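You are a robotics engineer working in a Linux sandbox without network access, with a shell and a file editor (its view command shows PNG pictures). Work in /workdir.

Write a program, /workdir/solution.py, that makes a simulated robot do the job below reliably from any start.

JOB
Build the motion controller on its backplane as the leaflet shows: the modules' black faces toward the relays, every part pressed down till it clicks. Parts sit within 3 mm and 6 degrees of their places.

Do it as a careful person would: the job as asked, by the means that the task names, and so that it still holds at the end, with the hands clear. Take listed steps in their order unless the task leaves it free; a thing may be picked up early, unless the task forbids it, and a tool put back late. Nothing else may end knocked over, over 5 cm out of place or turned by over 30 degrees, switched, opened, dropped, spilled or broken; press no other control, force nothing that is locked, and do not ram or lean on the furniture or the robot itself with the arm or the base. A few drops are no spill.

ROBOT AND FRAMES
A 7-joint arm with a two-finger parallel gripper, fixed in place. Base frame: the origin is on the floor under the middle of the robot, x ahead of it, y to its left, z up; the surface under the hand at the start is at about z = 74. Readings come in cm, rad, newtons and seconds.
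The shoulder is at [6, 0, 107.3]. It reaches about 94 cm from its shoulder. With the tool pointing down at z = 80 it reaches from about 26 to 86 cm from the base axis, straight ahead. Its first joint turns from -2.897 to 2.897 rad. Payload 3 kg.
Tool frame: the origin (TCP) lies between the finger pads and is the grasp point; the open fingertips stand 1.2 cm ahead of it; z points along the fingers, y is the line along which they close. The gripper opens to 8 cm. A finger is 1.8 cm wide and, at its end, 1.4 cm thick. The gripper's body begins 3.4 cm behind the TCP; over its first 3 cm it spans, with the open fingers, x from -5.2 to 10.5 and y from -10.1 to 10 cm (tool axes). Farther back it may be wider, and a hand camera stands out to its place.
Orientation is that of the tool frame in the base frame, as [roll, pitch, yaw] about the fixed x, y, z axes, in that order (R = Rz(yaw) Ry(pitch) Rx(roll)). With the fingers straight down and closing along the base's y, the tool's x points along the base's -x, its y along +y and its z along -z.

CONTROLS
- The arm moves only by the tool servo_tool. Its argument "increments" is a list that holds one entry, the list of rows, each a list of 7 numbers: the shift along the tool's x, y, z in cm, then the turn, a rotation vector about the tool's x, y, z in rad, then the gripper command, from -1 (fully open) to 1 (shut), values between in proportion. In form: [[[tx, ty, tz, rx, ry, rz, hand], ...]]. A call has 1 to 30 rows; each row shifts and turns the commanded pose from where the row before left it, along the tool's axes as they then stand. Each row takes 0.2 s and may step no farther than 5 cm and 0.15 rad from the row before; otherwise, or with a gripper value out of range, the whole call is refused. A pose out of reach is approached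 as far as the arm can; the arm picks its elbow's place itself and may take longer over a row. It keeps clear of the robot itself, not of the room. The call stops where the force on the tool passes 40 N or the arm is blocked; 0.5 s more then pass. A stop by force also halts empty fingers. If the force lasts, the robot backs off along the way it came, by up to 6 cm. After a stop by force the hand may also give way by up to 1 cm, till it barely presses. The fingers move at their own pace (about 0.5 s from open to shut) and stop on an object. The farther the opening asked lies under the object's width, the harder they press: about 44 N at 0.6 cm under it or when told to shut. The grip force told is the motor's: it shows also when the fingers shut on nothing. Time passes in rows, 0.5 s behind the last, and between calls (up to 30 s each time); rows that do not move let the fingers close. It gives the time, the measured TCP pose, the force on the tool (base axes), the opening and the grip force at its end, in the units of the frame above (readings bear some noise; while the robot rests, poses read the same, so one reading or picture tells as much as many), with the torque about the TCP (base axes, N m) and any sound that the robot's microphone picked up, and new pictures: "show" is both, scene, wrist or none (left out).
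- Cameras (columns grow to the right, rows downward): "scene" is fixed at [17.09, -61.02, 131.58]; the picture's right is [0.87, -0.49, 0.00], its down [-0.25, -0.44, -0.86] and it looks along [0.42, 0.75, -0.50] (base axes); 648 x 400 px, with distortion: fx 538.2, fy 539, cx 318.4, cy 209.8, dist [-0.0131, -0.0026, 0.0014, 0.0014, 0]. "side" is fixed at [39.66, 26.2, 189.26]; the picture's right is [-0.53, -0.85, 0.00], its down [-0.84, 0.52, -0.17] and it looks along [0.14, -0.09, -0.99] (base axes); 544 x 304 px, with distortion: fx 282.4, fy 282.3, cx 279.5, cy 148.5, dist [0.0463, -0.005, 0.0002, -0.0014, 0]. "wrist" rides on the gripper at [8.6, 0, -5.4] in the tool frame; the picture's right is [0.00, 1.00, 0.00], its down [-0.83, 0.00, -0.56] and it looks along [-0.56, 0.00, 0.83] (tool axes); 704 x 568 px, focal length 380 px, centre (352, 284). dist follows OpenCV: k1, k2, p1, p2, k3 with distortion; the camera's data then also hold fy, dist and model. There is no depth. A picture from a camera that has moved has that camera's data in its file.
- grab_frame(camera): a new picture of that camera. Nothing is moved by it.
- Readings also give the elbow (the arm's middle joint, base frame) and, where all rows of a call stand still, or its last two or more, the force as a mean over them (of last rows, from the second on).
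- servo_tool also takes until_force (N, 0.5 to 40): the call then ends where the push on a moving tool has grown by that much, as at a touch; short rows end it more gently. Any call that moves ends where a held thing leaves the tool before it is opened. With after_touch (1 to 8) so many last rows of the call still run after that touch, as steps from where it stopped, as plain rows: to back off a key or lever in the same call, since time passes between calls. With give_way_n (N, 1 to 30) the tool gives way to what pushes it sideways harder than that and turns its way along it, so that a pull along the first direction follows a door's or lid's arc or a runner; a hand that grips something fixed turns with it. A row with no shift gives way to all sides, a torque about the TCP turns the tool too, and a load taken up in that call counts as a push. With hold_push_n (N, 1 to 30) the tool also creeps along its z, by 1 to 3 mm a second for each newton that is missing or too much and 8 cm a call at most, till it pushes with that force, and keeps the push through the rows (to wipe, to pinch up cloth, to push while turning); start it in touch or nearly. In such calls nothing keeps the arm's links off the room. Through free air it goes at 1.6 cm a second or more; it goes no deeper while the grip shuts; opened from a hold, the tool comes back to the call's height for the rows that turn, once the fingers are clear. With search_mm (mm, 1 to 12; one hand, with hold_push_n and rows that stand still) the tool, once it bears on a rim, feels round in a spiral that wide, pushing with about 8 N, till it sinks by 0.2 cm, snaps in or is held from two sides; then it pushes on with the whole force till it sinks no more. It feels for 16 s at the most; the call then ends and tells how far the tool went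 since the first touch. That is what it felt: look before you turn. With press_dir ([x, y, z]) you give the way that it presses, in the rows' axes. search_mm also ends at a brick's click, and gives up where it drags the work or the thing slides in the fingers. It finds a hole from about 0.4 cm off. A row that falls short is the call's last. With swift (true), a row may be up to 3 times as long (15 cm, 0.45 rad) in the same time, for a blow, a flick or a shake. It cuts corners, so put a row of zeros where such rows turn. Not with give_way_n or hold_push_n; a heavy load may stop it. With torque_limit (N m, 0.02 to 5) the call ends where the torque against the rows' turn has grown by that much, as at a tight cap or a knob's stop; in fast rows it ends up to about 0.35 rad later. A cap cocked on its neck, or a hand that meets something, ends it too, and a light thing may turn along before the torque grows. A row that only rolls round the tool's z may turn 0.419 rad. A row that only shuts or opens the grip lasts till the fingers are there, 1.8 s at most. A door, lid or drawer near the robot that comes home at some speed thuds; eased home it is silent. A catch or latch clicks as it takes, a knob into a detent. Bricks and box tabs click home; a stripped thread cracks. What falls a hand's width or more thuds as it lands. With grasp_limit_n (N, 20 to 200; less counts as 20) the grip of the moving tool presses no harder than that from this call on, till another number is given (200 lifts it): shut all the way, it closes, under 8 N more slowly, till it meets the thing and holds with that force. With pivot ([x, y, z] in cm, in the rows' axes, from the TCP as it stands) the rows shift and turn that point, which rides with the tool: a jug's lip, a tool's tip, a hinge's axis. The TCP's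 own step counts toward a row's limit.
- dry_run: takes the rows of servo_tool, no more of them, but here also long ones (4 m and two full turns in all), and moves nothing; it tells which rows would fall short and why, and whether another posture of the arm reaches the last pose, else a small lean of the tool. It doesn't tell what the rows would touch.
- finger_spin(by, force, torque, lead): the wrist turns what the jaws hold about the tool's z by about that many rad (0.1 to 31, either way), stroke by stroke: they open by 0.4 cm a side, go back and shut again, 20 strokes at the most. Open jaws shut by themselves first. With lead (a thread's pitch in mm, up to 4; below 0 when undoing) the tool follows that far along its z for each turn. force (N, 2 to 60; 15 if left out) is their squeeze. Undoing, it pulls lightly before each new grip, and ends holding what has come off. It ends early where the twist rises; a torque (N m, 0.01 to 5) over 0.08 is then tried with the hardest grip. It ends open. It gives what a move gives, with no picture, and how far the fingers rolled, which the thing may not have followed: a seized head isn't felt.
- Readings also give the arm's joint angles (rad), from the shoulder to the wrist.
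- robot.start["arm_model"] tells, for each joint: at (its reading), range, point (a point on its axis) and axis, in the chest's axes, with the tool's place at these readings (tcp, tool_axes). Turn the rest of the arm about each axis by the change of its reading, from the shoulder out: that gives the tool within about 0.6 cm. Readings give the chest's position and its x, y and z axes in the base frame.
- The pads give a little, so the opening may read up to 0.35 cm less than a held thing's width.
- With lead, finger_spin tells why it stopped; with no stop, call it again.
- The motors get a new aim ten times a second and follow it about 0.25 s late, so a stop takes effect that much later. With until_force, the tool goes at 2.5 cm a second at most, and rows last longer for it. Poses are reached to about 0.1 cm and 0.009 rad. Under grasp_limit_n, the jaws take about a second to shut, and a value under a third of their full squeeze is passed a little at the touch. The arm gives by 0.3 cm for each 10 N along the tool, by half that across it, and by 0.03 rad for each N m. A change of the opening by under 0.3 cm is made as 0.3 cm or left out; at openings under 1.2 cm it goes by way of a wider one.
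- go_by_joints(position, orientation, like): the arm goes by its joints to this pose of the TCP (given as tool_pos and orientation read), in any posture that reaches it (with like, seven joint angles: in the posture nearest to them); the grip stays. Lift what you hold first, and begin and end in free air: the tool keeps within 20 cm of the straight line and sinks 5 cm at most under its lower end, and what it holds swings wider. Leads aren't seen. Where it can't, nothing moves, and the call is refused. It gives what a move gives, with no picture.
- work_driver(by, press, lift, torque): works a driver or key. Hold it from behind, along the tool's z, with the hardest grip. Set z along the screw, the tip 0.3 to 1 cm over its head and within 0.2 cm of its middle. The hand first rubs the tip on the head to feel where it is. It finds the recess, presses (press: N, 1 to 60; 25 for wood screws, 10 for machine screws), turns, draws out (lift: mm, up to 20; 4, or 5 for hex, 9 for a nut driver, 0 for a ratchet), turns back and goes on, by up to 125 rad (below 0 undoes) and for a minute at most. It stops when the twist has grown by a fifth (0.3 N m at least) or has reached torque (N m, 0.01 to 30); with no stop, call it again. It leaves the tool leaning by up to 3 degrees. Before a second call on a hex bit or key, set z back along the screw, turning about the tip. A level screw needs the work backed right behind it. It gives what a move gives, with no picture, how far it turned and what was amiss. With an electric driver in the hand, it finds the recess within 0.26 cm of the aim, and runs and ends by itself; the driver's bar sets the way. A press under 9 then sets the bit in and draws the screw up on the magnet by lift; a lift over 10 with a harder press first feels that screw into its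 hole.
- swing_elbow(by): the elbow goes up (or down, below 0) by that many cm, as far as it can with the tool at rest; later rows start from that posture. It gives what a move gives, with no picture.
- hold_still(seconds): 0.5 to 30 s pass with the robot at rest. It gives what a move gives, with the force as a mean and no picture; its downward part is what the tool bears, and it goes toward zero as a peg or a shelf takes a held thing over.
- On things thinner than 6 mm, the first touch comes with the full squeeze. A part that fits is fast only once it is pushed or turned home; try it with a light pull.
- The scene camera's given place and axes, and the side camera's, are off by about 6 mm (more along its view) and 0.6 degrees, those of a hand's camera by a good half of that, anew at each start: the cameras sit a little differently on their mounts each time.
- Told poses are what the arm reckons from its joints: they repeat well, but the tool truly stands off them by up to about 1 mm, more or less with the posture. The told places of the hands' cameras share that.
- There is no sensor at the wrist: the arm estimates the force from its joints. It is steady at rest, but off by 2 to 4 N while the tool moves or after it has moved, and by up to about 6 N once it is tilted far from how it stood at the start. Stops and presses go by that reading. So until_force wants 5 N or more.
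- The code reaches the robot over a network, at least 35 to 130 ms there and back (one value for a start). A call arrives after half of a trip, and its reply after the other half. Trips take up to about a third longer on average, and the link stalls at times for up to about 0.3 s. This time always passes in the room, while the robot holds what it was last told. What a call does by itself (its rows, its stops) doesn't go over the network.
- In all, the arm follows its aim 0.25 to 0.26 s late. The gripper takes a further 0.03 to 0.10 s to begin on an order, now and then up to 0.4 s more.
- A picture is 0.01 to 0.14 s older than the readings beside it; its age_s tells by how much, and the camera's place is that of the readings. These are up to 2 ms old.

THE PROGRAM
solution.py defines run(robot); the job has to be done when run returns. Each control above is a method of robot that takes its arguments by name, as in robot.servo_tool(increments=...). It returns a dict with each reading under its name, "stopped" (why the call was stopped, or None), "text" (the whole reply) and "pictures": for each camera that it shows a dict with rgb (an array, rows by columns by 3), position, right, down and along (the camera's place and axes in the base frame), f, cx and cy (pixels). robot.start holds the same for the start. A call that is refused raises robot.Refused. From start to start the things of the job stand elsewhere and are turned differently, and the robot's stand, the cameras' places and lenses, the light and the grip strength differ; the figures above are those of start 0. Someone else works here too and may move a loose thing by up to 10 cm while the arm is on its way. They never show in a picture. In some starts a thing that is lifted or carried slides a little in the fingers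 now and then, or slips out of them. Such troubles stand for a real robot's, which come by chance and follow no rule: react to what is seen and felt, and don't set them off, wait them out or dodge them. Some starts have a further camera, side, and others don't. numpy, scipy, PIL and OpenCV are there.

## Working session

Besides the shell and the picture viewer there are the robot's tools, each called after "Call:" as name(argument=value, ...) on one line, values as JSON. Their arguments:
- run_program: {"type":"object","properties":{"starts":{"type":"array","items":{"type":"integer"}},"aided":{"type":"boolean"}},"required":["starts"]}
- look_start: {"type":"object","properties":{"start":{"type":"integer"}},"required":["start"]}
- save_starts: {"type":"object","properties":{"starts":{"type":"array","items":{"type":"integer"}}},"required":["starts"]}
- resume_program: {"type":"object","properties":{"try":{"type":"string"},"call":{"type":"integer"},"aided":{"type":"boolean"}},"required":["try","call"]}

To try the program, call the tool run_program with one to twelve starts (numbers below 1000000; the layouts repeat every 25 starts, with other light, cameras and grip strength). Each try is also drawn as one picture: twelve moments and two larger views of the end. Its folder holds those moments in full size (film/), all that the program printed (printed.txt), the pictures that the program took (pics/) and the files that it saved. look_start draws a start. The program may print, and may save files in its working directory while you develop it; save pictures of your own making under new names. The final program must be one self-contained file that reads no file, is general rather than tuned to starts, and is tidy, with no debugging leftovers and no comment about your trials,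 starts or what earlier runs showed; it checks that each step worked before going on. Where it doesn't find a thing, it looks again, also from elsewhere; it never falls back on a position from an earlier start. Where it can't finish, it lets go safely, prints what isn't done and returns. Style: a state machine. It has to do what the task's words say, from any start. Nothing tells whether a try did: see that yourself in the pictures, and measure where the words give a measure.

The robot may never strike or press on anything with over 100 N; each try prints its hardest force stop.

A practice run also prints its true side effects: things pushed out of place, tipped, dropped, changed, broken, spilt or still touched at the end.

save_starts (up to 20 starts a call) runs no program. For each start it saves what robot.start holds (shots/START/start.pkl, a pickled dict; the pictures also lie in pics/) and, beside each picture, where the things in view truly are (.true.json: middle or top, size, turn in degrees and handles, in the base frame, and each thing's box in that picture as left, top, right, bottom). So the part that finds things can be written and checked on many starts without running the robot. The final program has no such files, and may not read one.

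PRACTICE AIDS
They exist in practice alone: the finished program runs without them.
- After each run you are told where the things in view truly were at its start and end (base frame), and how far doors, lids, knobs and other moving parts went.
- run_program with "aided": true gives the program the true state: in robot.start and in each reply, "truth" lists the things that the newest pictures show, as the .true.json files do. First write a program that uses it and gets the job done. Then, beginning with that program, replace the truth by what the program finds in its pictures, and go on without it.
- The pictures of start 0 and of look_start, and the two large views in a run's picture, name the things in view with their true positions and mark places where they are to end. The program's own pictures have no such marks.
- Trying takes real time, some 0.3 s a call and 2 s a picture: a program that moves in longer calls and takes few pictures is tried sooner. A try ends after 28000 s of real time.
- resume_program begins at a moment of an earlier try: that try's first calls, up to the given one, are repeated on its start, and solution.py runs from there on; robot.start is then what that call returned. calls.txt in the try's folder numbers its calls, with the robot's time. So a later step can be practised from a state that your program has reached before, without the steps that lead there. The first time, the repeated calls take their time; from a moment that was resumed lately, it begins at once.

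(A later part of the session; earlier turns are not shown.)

```bash
cd /workdir && ls && wc -l src/*.py
```

```text
ba.pkl
ba.py
build.py
col.py
core.py
drops.py
ed.py
exp1.py
exp2.py
exp3.py
exp4.py
he.py
lg.sh
lib0.py
meas.py
pics
plates.pkl
rl.py
runs
shots
sm.sh
solution.py
src
st.sh
start0
t_find.py
t_held.py
t_lab.py
t_lbl.py
t_mem.py
t_mem2.py
t_mem3.py
t_mem4.py
t_plate.py
t_seat.py
t_stray.py
view
vw.py
   281 src/a_model.py
   259 src/b_arm.py
   589 src/c_vision.py
   567 src/d_plan.py
    97 src/dev.py
   405 src/e_machine.py
     1 src/inj.py
     1 src/stop.py
  2200 total
```

```bash
cd /workdir && cat src/a_model.py src/b_arm.py
```

```text
"""Builds the motion controller on its backplane, in the order of the leaflet.

The parts lie on their sides.  Each one is found with the hand camera, moved to a free
spot if it cannot be taken where it lies, picked up with a leaning hand and stood upright,
taken again from above, and pressed into its seat till it clicks.  A state machine chooses
every step from what was last seen and felt.

Lengths are in cm, angles in rad; a pose is a 4 x 4 matrix.
"""
import contextlib
import enum
import functools
import itertools
import math

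import cv2
import numpy as np
from scipy import ndimage
from scipy.spatial.transform import Rotation

# ---------------------------------------------------------------------------- geometry

X, Y, Z = np.eye(3)
DEG = math.pi / 180
CORNERS = np.array(list(itertools.product((-1.0, 1.0), repeat=3)))


def pose(rot=None, at=(0, 0, 0)):
    out = np.eye(4)
    if rot is not None:
        out[:3, :3] = rot
    out[:3, 3] = at
    return out


def spin(vector):
    return cv2.Rodrigues(np.asarray(vector, float))[0]


def spin_of(rot):
    return Rotation.from_matrix(rot).as_rotvec()


def turned(axis, angle):
    return pose(spin(axis * angle))


def shifted(vector):
    return pose(at=vector)


def inverse(frame):
    return np.linalg.inv(frame)


def moved(frame, points):
    return np.asarray(points, float) @ frame[:3, :3].T + frame[:3, 3]


def wrap(angle, middle=0.0):
    return (angle - middle + math.pi) % (2 * math.pi) - math.pi + middle


def apart(a, b):
    """Distance and angle between two poses."""
    return (float(np.linalg.norm(a[:3, 3] - b[:3, 3])),
            float(np.linalg.norm(spin_of(a[:3, :3].T @ b[:3, :3]))))


def downward(yaw, tilt=0.0):
    """A tool that points down; a positive tilt raises its camera side."""
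    return spin(Z * yaw) @ np.diag([-1.0, 1.0, -1.0]) @ spin(Y * tilt)


class Boxes:
    """A set of oriented boxes."""

    def __init__(self, middle=(), half=(), rot=None):
        self.middle = np.array(middle, float).reshape(-1, 3)
        self.half = np.array(half, float).reshape(-1, 3)
        self.rot = np.tile(np.eye(3), (len(self.half), 1, 1)) if rot is None else np.array(rot)

    @staticmethod
    def spanning(*spans):
        """Boxes along the axes, each given as (x0, x1, y0, y1, z0, z1)."""
        spans = np.array(spans, float).reshape(-1, 3, 2)
        return Boxes(spans.mean(2), np.abs(spans[..., 1] - spans[..., 0]) / 2)

    def __add__(self, other):
        return Boxes(np.vstack([self.middle, other.middle]), np.vstack([self.half, other.half]),
                     np.vstack([self.rot, other.rot]))

    def __len__(self):
        return len(self.half)

    def __getitem__(self, which):
        return Boxes(self.middle[which], self.half[which], self.rot[which].reshape(-1, 3, 3))

    def at(self, frame):
        return Boxes(moved(frame, self.middle), self.half, frame[:3, :3] @ self.rot)

    def grown(self, by):
        return Boxes(self.middle, self.half + by, self.rot)

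    def corners(self):
        return self.middle[:, None] + (CORNERS * self.half[:, None]) @ self.rot.transpose(0, 2, 1)

    def local(self, points):
        """Points in the frame of each box: [box, point, 3]."""
        return (points[None] - self.middle[:, None]) @ self.rot

    def distances(self, points):
        """Distance of each point from each box: [box, point]."""
        outside = np.maximum(np.abs(self.local(points)) - self.half[:, None], 0)
        return np.sqrt((outside * outside).sum(2))

    def hide(self, points, eye):
        """Which points lie behind a box, as seen from the eye."""
        if not len(self):
            return np.zeros(len(points), bool)
        start = self.local(points)
        way = self.local(eye[None]) - start + 1e-9
        a, b = (-self.half[:, None] - start) / way, (self.half[:, None] - start) / way
        enter, leave = np.minimum(a, b).max(2), np.maximum(a, b).min(2)
        return ((leave > np.maximum(enter, 0)) & (enter < 1)).any(0)


def block(x, y, z0, z1, at=(0.0, 0.0)):
    """The span of a box, x wide and y deep, that stands on z0."""
    return (at[0] - x / 2, at[0] + x / 2, at[1] - y / 2, at[1] + y / 2, z0, z1)


class Edges:
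    """Points along straight edges, with the direction of the edge at each."""

    def __init__(self, lines, spacing):
        points, ways = [], []
        for a, b in np.array(lines, float):
            length = np.linalg.norm(b - a)
            count = int(np.clip(length / spacing, 2, 24))
            end = min(0.15 / length, 0.3)
            points.append(a + np.linspace(end, 1 - end, count)[:, None] * (b - a))
            ways.append(np.tile((b - a) / length, (count, 1)))
        self.points, self.ways = np.vstack(points), np.vstack(ways)


def outline(x, y, z, at=(0.0, 0.0)):
    ring = [(at[0] + i * x / 2, at[1] + j * y / 2, z) for i, j in ((-1, -1), (1, -1), (1, 1), (-1, 1))]
    return list(zip(ring, ring[1:] + ring[:1]))


def box_lines(boxes):
    return [(c[i], c[i ^ bit]) for c in boxes.corners() for i in range(8) for bit in (1, 2, 4)
            if not i & bit]


def patch(xs, ys, zs):
    return np.array(list(itertools.product(*map(np.atleast_1d, (xs, ys, zs)))), float)


# ---------------------------------------------------------------------------- the kit

# What a pixel is labelled as; the last three are further looks that a surface may have.
TABLE, BLACK, GREY, WHITE, BLUE, RED, YELLOW, GREEN, ORANGE, PURPLE, UNSEEN, METAL, GLARE, SHEEN = range(14)


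class Shape:
    """A kind of part, standing upright on its origin as it does on the backplane.

    pieces: (span, colour), stacked along z; the last one is the body, which is gripped.
    marks:  (dark points, plain points beside them, face normal) that tell its sides apart.
    plug:   how deep it enters its seat.
    across: the axis along which the fingers close when they put it in.
    inlays: (span, colour) of what is set into its top.
    """

    def __init__(self, name, pieces, plug, across, marks=(), inlays=(), keyed=False):
        self.name, self.plug, self.across, self.marks, self.keyed = name, plug, across, marks, keyed
        self.looks = [(Boxes.spanning(span), colour) for span, colour in (*pieces, *inlays)]
        self.boxes = Boxes.spanning(*[span for span, _ in pieces])
        self.colours = [colour for _, colour in pieces]
        self.colour = self.colours[-1]
        self.corners = self.boxes.corners()
        self.size = np.ptp(self.corners.reshape(-1, 3), axis=0)
        self.middle = Z * self.size[2] / 2
        self.body_middle, self.body_size = self.boxes.middle[-1], 2 * self.boxes.half[-1]
        self.hull = Boxes(self.middle, self.size / 2)
        self.edges = Edges(box_lines(self.boxes), max(self.size) / 14)

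    def gripped(self, across):
        """The middle and the size of the box that the pads meet when they close along an axis."""
        if abs(across[2]) < 0.5:
            return self.body_middle, self.body_size
        return self.middle, np.array([*2 * self.boxes.half[0, :2], self.size[2]])

    def resting(self, up, yaw, xy, floor):
        """The pose in which its axis `up` points up and its middle is over xy."""
        rot = spin(Z * yaw) @ (spin(np.cross(up, Z) * math.pi / 2) if abs(up[2]) < 0.5
                               else np.diag([1.0, up[2], up[2]]))
        height = floor + np.abs(up) @ self.size / 2
        return pose(rot, np.array([xy[0], xy[1], height]) - rot @ self.middle)


def module(name, width, colour):
    vents, across = np.array([3.4, 3.8, 4.2, 4.6]), np.linspace(-1.2, 1.2, 7)
    along = np.linspace(-0.7, 0.7, 5)
    marks = [(patch(s * width / 2, across, vents), patch(s * width / 2, across, vents - 0.2), s * X)
             for s in (-1, 1)]
    marks.append((patch(along, -2.7, [2.5, 5.2]), patch(along, -2.7, [1.6, 1.9]), -Y))
    marks.append((patch(along, -2.18, 6.7), patch(along, 2.18, 6.7), Z))
    inlays = [(block(width - 0.3, 0.6, 6.6, 6.71, (0, -2.18)), GLARE), (block(1.25, 3.0, 6.6, 6.71), UNSEEN)]
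    return Shape(name + " module", [(block(width, 5.4, 0, 6.7), colour)], 1.3, 1, marks, inlays, keyed=True)


def terminal_block(name, colour):
    holes = np.arange(-1.25, 1.3, 0.5)
    marks = [(patch(s * 0.7, holes, [1.82, 1.96]), patch(s * 0.7, holes, [1.3, 1.45]), s * X)
             for s in (-1, 1)]
    return Shape(name + " terminal block", [(block(1.0, 2.8, 0, 0.9), colour),
                                            (block(1.4, 3.4, 0.9, 2.7), colour)], 0.9, 1, marks)


MEMORY = Shape("memory block", [(block(1.2, 1.7, 0, 0.95), METAL),
                                (block(1.42, 1.92, 0.95, 2.76), BLACK)], 0.9, 1)
RELAY = Shape("relay", [(block(1.7, 0.12, 0, 0.7, (0, -0.74)), UNSEEN),
                        (block(1.7, 0.12, 0, 0.7, (0, 0.74)), UNSEEN),
                        (block(2.2, 2.8, 0.7, 1.1), BLACK),
                        (block(2.12, 2.72, 1.1, 4.1), ORANGE)], 0.7, 0)
FUSE = Shape("fuse carrier", [(block(1.0, 2.2, 0, 1.2), BLACK),
                              (block(1.4, 2.6, 1.2, 3.1), PURPLE)], 1.2, 0)

# The backplane's frame: origin on the table under its middle, x along the row of bays,
# y from the relays toward the modules.  A module's black face is its -y face.
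BAYS = [("supply", "blue", BLUE, 3.8, -9.8), ("processor", None, GREY, 4.4, -4.7),
        ("input", "white", WHITE, 2.4, -0.3), ("output", "red", RED, 2.4, 3.1),
        ("safety", "yellow", YELLOW, 2.4, 6.5), ("axis", "green", GREEN, 3.0, 10.2)]
RELAY_X, FUSE_X = (-10.0, -5.4, -0.8), (5.2, 9.8)
BAY_Y, SOCKET_Y = 3.2, -4.8
PLATE_TOP, RAIL_TOP, BAY_FLOOR, BAY_RIM, RELAY_RIM, FUSE_RIM = 0.3, 0.7, 0.8, 2.1, 1.6, 2.0
MODULE_TOP = BAY_FLOOR + 6.7


def leaflet_steps():
    """The seats in the leaflet's order, each as (shape, pose on the backplane)."""
    rims = [(module(name, width, colour), x, BAY_Y, BAY_RIM) for name, _, colour, width, x in BAYS]
    rims += [(terminal_block(word, colour) if word else MEMORY, x, BAY_Y, MODULE_TOP)
             for _, word, colour, _, x in BAYS]
    rims += [(RELAY, x, SOCKET_Y, RELAY_RIM) for x in RELAY_X]
    rims += [(FUSE, x, SOCKET_Y, FUSE_RIM) for x in FUSE_X]
    return [(shape, shifted([x, y, rim - shape.plug])) for shape, x, y, rim in rims]


PLATE_BOXES = Boxes.spanning(block(28.9, 16.5, 0, PLATE_TOP + 0.2),
                             block(26.2, 7.2, 0, BAY_RIM, (0, BAY_Y)),
                             block(26.2, 4.2, 0, FUSE_RIM, (0, SOCKET_Y)))
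PLATE_RELIEF = Boxes.spanning(
    block(26.1, 7.1, 0, RAIL_TOP - 0.1, (0, BAY_Y)), block(26.1, 4.1, 0, RAIL_TOP - 0.1, (0, SOCKET_Y)),
    *[block(0.5, 6.4, 0, BAY_RIM, (x + s * (width / 2 + 0.27), BAY_Y))
      for *_, width, x in BAYS for s in (-1, 1)],
    *[block(25.3, 0.5, 0, BAY_RIM, (-0.3, BAY_Y + s * 2.97)) for s in (-1, 1)],
    *[block(2.9, 2.9, 0, RELAY_RIM - 0.1, (x, SOCKET_Y)) for x in RELAY_X],
    *[block(1.95, 2.95, 0, FUSE_RIM - 0.1, (x, SOCKET_Y)) for x in FUSE_X])
PLATE_SHEET = Boxes.spanning(block(28.9, 16.5, 0, PLATE_TOP - 0.1),
                             *[block(0.8, 0.8, 0, 0.65, (i * 13.55, j * 7.35)) for i in (-1, 1) for j in (-1, 1)])
PLATE_LOOKS = ([(PLATE_SHEET, WHITE), (PLATE_RELIEF, GLARE)]
               + [(Boxes.spanning(block(width - 1.1, 3.5, 0, BAY_FLOOR, (x, BAY_Y))), YELLOW) for *_, width, x in BAYS]
               + [(Boxes.spanning(block(width + 0.2, 1.0, 0, PLATE_TOP, (x, -1.19))), colour)
                  for _, _, colour, width, x in BAYS])
PLATE_EDGES = Edges(
    outline(28.9, 16.5, PLATE_TOP - 0.04)
    + outline(26.2, 4.2, RAIL_TOP - 0.02, (0, SOCKET_Y))
    + [line for *_, width, x in BAYS for line in outline(width - 1.16, 3.44, BAY_FLOOR - 0.01, (x, 3.21))]
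    + [line for *_, width, x in BAYS for line in outline(width + 0.18, 0.98, PLATE_TOP, (x, -1.19))]
    + [line for x in FUSE_X for line in outline(2.04, 3.04, FUSE_RIM, (x, SOCKET_Y + 0.01))], 0.45)
TABLE_SPAN = (-70.0, 70.0, -42.0, 52.0)
TABLE_SLAB = Boxes.spanning((*TABLE_SPAN, -1, 0))
LEAFLET_WIDTH, LEAFLET_HEIGHT, LEAFLET_LEAN = 42.3, 30.2, 30 * DEG
LEAFLET_SHEET = Boxes.spanning(block(LEAFLET_WIDTH, 0.3, 0, LEAFLET_HEIGHT, (0, 0.15))).at(
    turned(X, -LEAFLET_LEAN))
LEAFLET_BOXES = LEAFLET_SHEET + Boxes.spanning(block(LEAFLET_WIDTH, 18.0, 0, 0.4, (0, 9.0)),
                                               block(LEAFLET_WIDTH, 10.0, 0, 13.0, (0, 13.0)))


# ---------------------------------------------------------------------------- the hand

FINGER_TIP, FULLY_OPEN, RELEASE_PLAY = 1.2, 8.0, 0.9
HAND_BODY = Boxes.spanning(
    (-2.2, 2.2, -10.1, 10.1, -5.0, -3.4), (-2.7, 2.7, -10.2, 10.2, -8.0, -4.8),
    (-3.2, 3.2, -10.2, 10.2, -11.0, -8.0), (-4.4, 4.4, -9.0, 10.3, -15.0, -10.8),
    (-5.25, -2.7, -1.6, 1.6, -8.2, -4.45), (2.8, 9.0, -0.6, 0.6, -10.0, -7.0)
) + Boxes([(9.3, 0, -6.6)], [(1.25, 1.4, 1.15)], [spin(Y * -0.597)])


def finger_boxes(opening):
    y = opening / 2
    return Boxes.spanning(*[span for s in (-1, 1) for span in (
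        (-0.9, 0.9, s * y, s * (y + 1.4), -0.8, FINGER_TIP),
        (-1.0, 1.0, s * (y + 0.7), s * (y + 2.0), -1.7, -0.8),
        (-1.05, 1.05, s * (y + 1.0), s * (y + 2.6), -3.4, -1.7))])


def hand_boxes(opening):
    return HAND_BODY + finger_boxes(opening)


def gaps(boxes, frames, obstacles, enough=4.0):
    """For each frame, the least gap between the boxes carried there and the obstacles."""
    out = np.full(len(frames), enough)
    if not len(obstacles) or not len(frames):
        return out
    middle = (frames[:, :3, :3] @ boxes.middle.T).transpose(0, 2, 1) + frames[:, None, :3, 3]
    reach = np.tile(np.linalg.norm(boxes.half, axis=1), len(frames))
    other, index = np.nonzero(obstacles.distances(middle.reshape(-1, 3)) < reach + enough)
    frame, own = np.divmod(index, len(boxes))
    back = obstacles.rot[other].transpose(0, 2, 1)
    rot = back @ frames[frame, :3, :3] @ boxes.rot[own]
    way = (back @ (middle[frame, own] - obstacles.middle[other])[..., None])[..., 0]
    a, b, size = obstacles.half[other], boxes.half[own], np.abs(rot)
    gap = np.maximum((np.abs(way) - a - (size @ b[..., None])[..., 0]).max(1),
                     (np.abs((way[:, None] @ rot)[:, 0]) - b - (a[:, None] @ size)[:, 0]).max(1))
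    for i, j in itertools.product(range(3), repeat=2):
        k, l, m, n = (i + 1) % 3, (i + 2) % 3, (j + 1) % 3, (j + 2) % 3
        span = (np.abs(way[:, l] * rot[:, k, j] - way[:, k] * rot[:, l, j])
                - a[:, k] * size[:, l, j] - a[:, l] * size[:, k, j]
                - b[:, m] * size[:, i, n] - b[:, n] * size[:, i, m])
        length = np.hypot(rot[:, k, j], rot[:, l, j])
        gap = np.maximum(gap, np.where(length > 0.05, span / np.maximum(length, 0.05), -np.inf))
    np.minimum.at(out, frame, gap)
    return out


def lowest(boxes, frames):
    """For each frame, the height of the lowest corner of the boxes carried there."""
    return (frames[..., 2, :3] @ boxes.corners().reshape(-1, 3).T).min(-1) + frames[..., 2, 3]


# ---------------------------------------------------------------------------- the arm

WRIST_BEND, ANY_BEND = 0.15, -math.pi


def tool_pose(reading):
    return pose(Rotation.from_euler("xyz", reading["orientation"]).as_matrix(), reading["tool_pos"])


class Kinematics:
    """Predicts the arm's posture, with the elbow up, for poses of the tool.

    As a rule the wrist is kept bent and not swung far: through the straight posture it may flip over.
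    """

    STRETCHED, WRIST_SWING = 0.47, 1.9
    LINK_RADII = np.array([5.5, 6.0, 5.0, 5.2, 5.0, 6.0, 6.0, 6.5])

    def __init__(self, start):
        model = start["arm_model"]
        chest = pose(np.array(start["chest axes"]).T, start["chest position"])
        self.at = np.array(model["at"])
        self.low, self.high = np.array(model["range"]).T
        self.points = moved(chest, model["point"])
        axes = np.array(model["axis"]) @ chest[:3, :3].T
        self.axes = axes / np.linalg.norm(axes, axis=1)[:, None]
        self.tool = tool_pose(start)
        self.shoulder = self.points[0]
        self.roll_middle = (self.low[6] + self.high[6]) / 2

    def forward(self, joints):
        """Tool poses, and a point on each joint's axis with that axis."""
        frame = np.tile(np.eye(4), (len(joints), 1, 1))
        points, axes = [], []
        for point, axis, angle in zip(self.points, self.axes, (joints - self.at).T):
            points.append(frame[:, :3, :3] @ point + frame[:, :3, 3])
            axes.append(frame[:, :3, :3] @ axis)
            cross = np.cross(np.eye(3), axis)
            step = np.tile(np.eye(4), (len(joints), 1, 1))
            step[:, :3, :3] += (np.sin(angle)[:, None, None] * cross
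                                + (1 - np.cos(angle))[:, None, None] * (cross @ cross))
            step[:, :3, 3] = point - step[:, :3, :3] @ point
            frame = frame @ step
        return frame @ self.tool, np.stack(points, 1), np.stack(axes, 1)

    def solve(self, frames, bend=WRIST_BEND):
        """Joint angles for each frame, and how far they stay from their limits (< 0: no way)."""
        way = frames[:, :3, 3] - 21 * frames[:, :3, 2] - self.shoulder
        bearing = np.arctan2(way[:, 1], way[:, 0])
        joints = np.tile([0.0, 0.6, 0.0, 1.9, 0.0, 0.7, 0.0], (len(frames), 1))
        joints[:, 0] = bearing
        joints[:, 6] = bearing - np.arctan2(-frames[:, 1, 0] - frames[:, 0, 1],
                                            frames[:, 1, 1] - frames[:, 0, 0])
        free = [0, 1, 3, 4, 5, 6]
        for _ in range(24):
            tool, points, axes = self.forward(joints)
            error = np.hstack([frames[:, :3, 3] - tool[:, :3, 3],
                               20 * spin_of(frames[:, :3, :3] @ tool[:, :3, :3].transpose(0, 2, 1))])
            slope = np.concatenate([np.cross(axes, tool[:, None, :3, 3] - points), 20 * axes], 2)[:, free]
            step = np.linalg.solve(slope @ slope.transpose(0, 2, 1) + 0.3 * np.eye(6),
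                                   slope @ error[..., None])[..., 0]
            joints[:, free] += step / np.maximum(np.abs(step).max(1, keepdims=True) / 0.4, 1)
            joints[:, 3] = np.maximum(joints[:, 3], self.STRETCHED + 0.04)
            if np.abs(step).max() < 1e-3:
                break
        flipped = np.abs(wrap(joints[:, 4])) > self.WRIST_SWING
        joints[flipped, 4:] = joints[flipped, 4:] * [1, -1, 1] + [math.pi, 0, math.pi]
        joints[:, 4], joints[:, 6] = wrap(joints[:, 4]), wrap(joints[:, 6], self.roll_middle)
        room = np.minimum(joints - self.low, self.high - joints).min(1)
        room = np.min([room, joints[:, 3] - self.STRETCHED + 0.15, joints[:, 5] - bend,
                       self.WRIST_SWING - np.abs(joints[:, 4])], axis=0)
        return joints, np.where(np.linalg.norm(error, axis=1) < 0.1, room, -1.0)

    def elbow_drift(self, joints, tool):
        """How far the elbow is from its highest place."""
        elbows = self.forward(np.array([joints, self.solve(tool[None])[0][0]]))[1][:, 3]
        return np.linalg.norm(elbows[0] - elbows[1])

    def link_gaps(self, joints, obstacles, floor):
        """The least gap between the wrist and forearm, taken as balls, and their surroundings."""
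        tool, points, axes = self.forward(joints)
        elbow, wrist, side = points[:, 3], points[:, 4], axes[:, 5]
        balls = [wrist, wrist + 7.5 * side]
        balls += [tool[:, :3, 3] - back * tool[:, :3, 2] for back in (16, 21, 25)]
        balls += [wrist + share * (elbow - wrist) + out * side
                  for share, out in ((0.2, 7), (0.4, 4), (0.6, 0))]
        balls = np.stack(balls, 1)
        near = obstacles.distances(balls.reshape(-1, 3)).min(0).reshape(balls.shape[:2])
        return (np.minimum(near, balls[..., 2] - floor) - self.LINK_RADII).min(1)

    def to_polar(self, frame, roll):
        """A tool pose as (radius, bearing, height, lean x, lean y, twist) about the first joint.

        Of the twists that differ by whole turns, it gives the one that goes with that roll of
        the last joint, so that a straight line in these numbers keeps off the joint's stops.
        """
        way = frame[:3, 3] - self.shoulder
        bearing = math.atan2(way[1], way[0])
        rot = spin(Z * -bearing) @ frame[:3, :3]
        axis = np.cross(-Z, rot[:, 2])
        lean = axis / max(np.linalg.norm(axis), 1e-9) * math.acos(np.clip(-rot[2, 2], -1, 1))
        flat = spin(-lean) @ rot
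        twist = wrap(math.atan2(-flat[0, 1], flat[1, 1]), -roll)
        return np.array([math.hypot(way[0], way[1]), bearing, frame[2, 3], lean[0], lean[1], twist])

    def from_polar(self, polar):
        radius, bearing, height, lean_x, lean_y, twist = polar
        around = spin(Z * bearing)
        return pose(around @ spin([lean_x, lean_y, 0]) @ downward(twist),
                    [*(self.shoulder + radius * around[:, 0])[:2], height])


def between(a, b, step, turn):
    """Poses on the straight way from a to b, without a."""
    distance, angle = apart(a, b)
    count = max(1, math.ceil(max(distance / step, angle / turn)))
    rotation = spin_of(a[:3, :3].T @ b[:3, :3])
    return [pose(a[:3, :3] @ spin(rotation * s), a[:3, 3] + s * (b[:3, 3] - a[:3, 3]))
            for s in np.arange(1, count + 1) / count]


class Arm:
    """Sends poses to the robot and keeps its last reading."""

    MOST_ROWS = 30

    def __init__(self, robot):
        self.robot, self.reading = robot, robot.start
        self.grip = -1.0
        self.clicks = 0

    @property
    def pose(self):
        return tool_pose(self.reading)

    @property
    def joints(self):
        return np.array(self.reading["joint angles"])

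    @property
    def width(self):
        return self.reading["width"]

    @property
    def opening(self):
        """The opening that the fingers are told to have."""
        return (1 - self.grip) * FULLY_OPEN / 2

    def note(self, reading):
        self.reading = reading
        heard = str(reading.get("heard", ""))
        self.clicks += "snap" in heard or "click" in heard
        return not reading["stopped"]

    def send(self, rows, **options):
        """Runs the rows; False if the robot stopped them."""
        rows = [[float(value) for value in row] + [self.grip] for row in rows]
        return self.note(self.robot.servo_tool(increments=[rows], show="none", **options))

    def follow(self, way, step=4.0, **options):
        """Moves through the poses; False if the robot stopped on the way or fell short."""
        dense = [self.pose]
        for goal in way:
            dense += between(dense[-1], goal, step, 0.14)
        for first in range(1, len(dense), self.MOST_ROWS - 1):
            chunk = [self.pose, *between(self.pose, dense[first], 4.9, 0.148),
                     *dense[first + 1:first + self.MOST_ROWS - 1]]
            steps = [inverse(a) @ b for a, b in zip(chunk, chunk[1:])][:self.MOST_ROWS]
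            if not self.send([[*s[:3, 3], *spin_of(s[:3, :3])] for s in steps], **options):
                return False
            distance, angle = apart(self.pose, chunk[-1])
            if distance > 1.5 or angle > 0.1:
                return False
        return True

    def creep(self, goal, force, step=0.5):
        """Moves slowly to the goal; False if something pushed back before."""
        return self.follow([goal], step, until_force=force)

    def settle_at(self, goal):
        """Takes out what is left of the error after a move."""
        for _ in range(2):
            distance, angle = apart(self.pose, goal)
            if distance < 0.04 and angle < 0.008:
                break
            self.follow([goal], 0.5)

    def want_opening(self, opening):
        self.grip = float(np.clip(1 - 2 * opening / FULLY_OPEN, -1, 1))

    def open_to(self, opening):
        self.want_opening(opening)
        self.send([np.zeros(6)])

    def shut(self):
        self.open_to(0.0)

    def press_down(self, force, **options):
        self.send([np.zeros(6)] * 5, hold_push_n=force, press_dir=(-self.pose[2, :3]).tolist(), **options)

    def change_posture(self, control, **arguments):
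        """Calls a control that the robot may refuse; then the arm stays as it is."""
        with contextlib.suppress(self.robot.Refused):
            self.note(control(**arguments))
```

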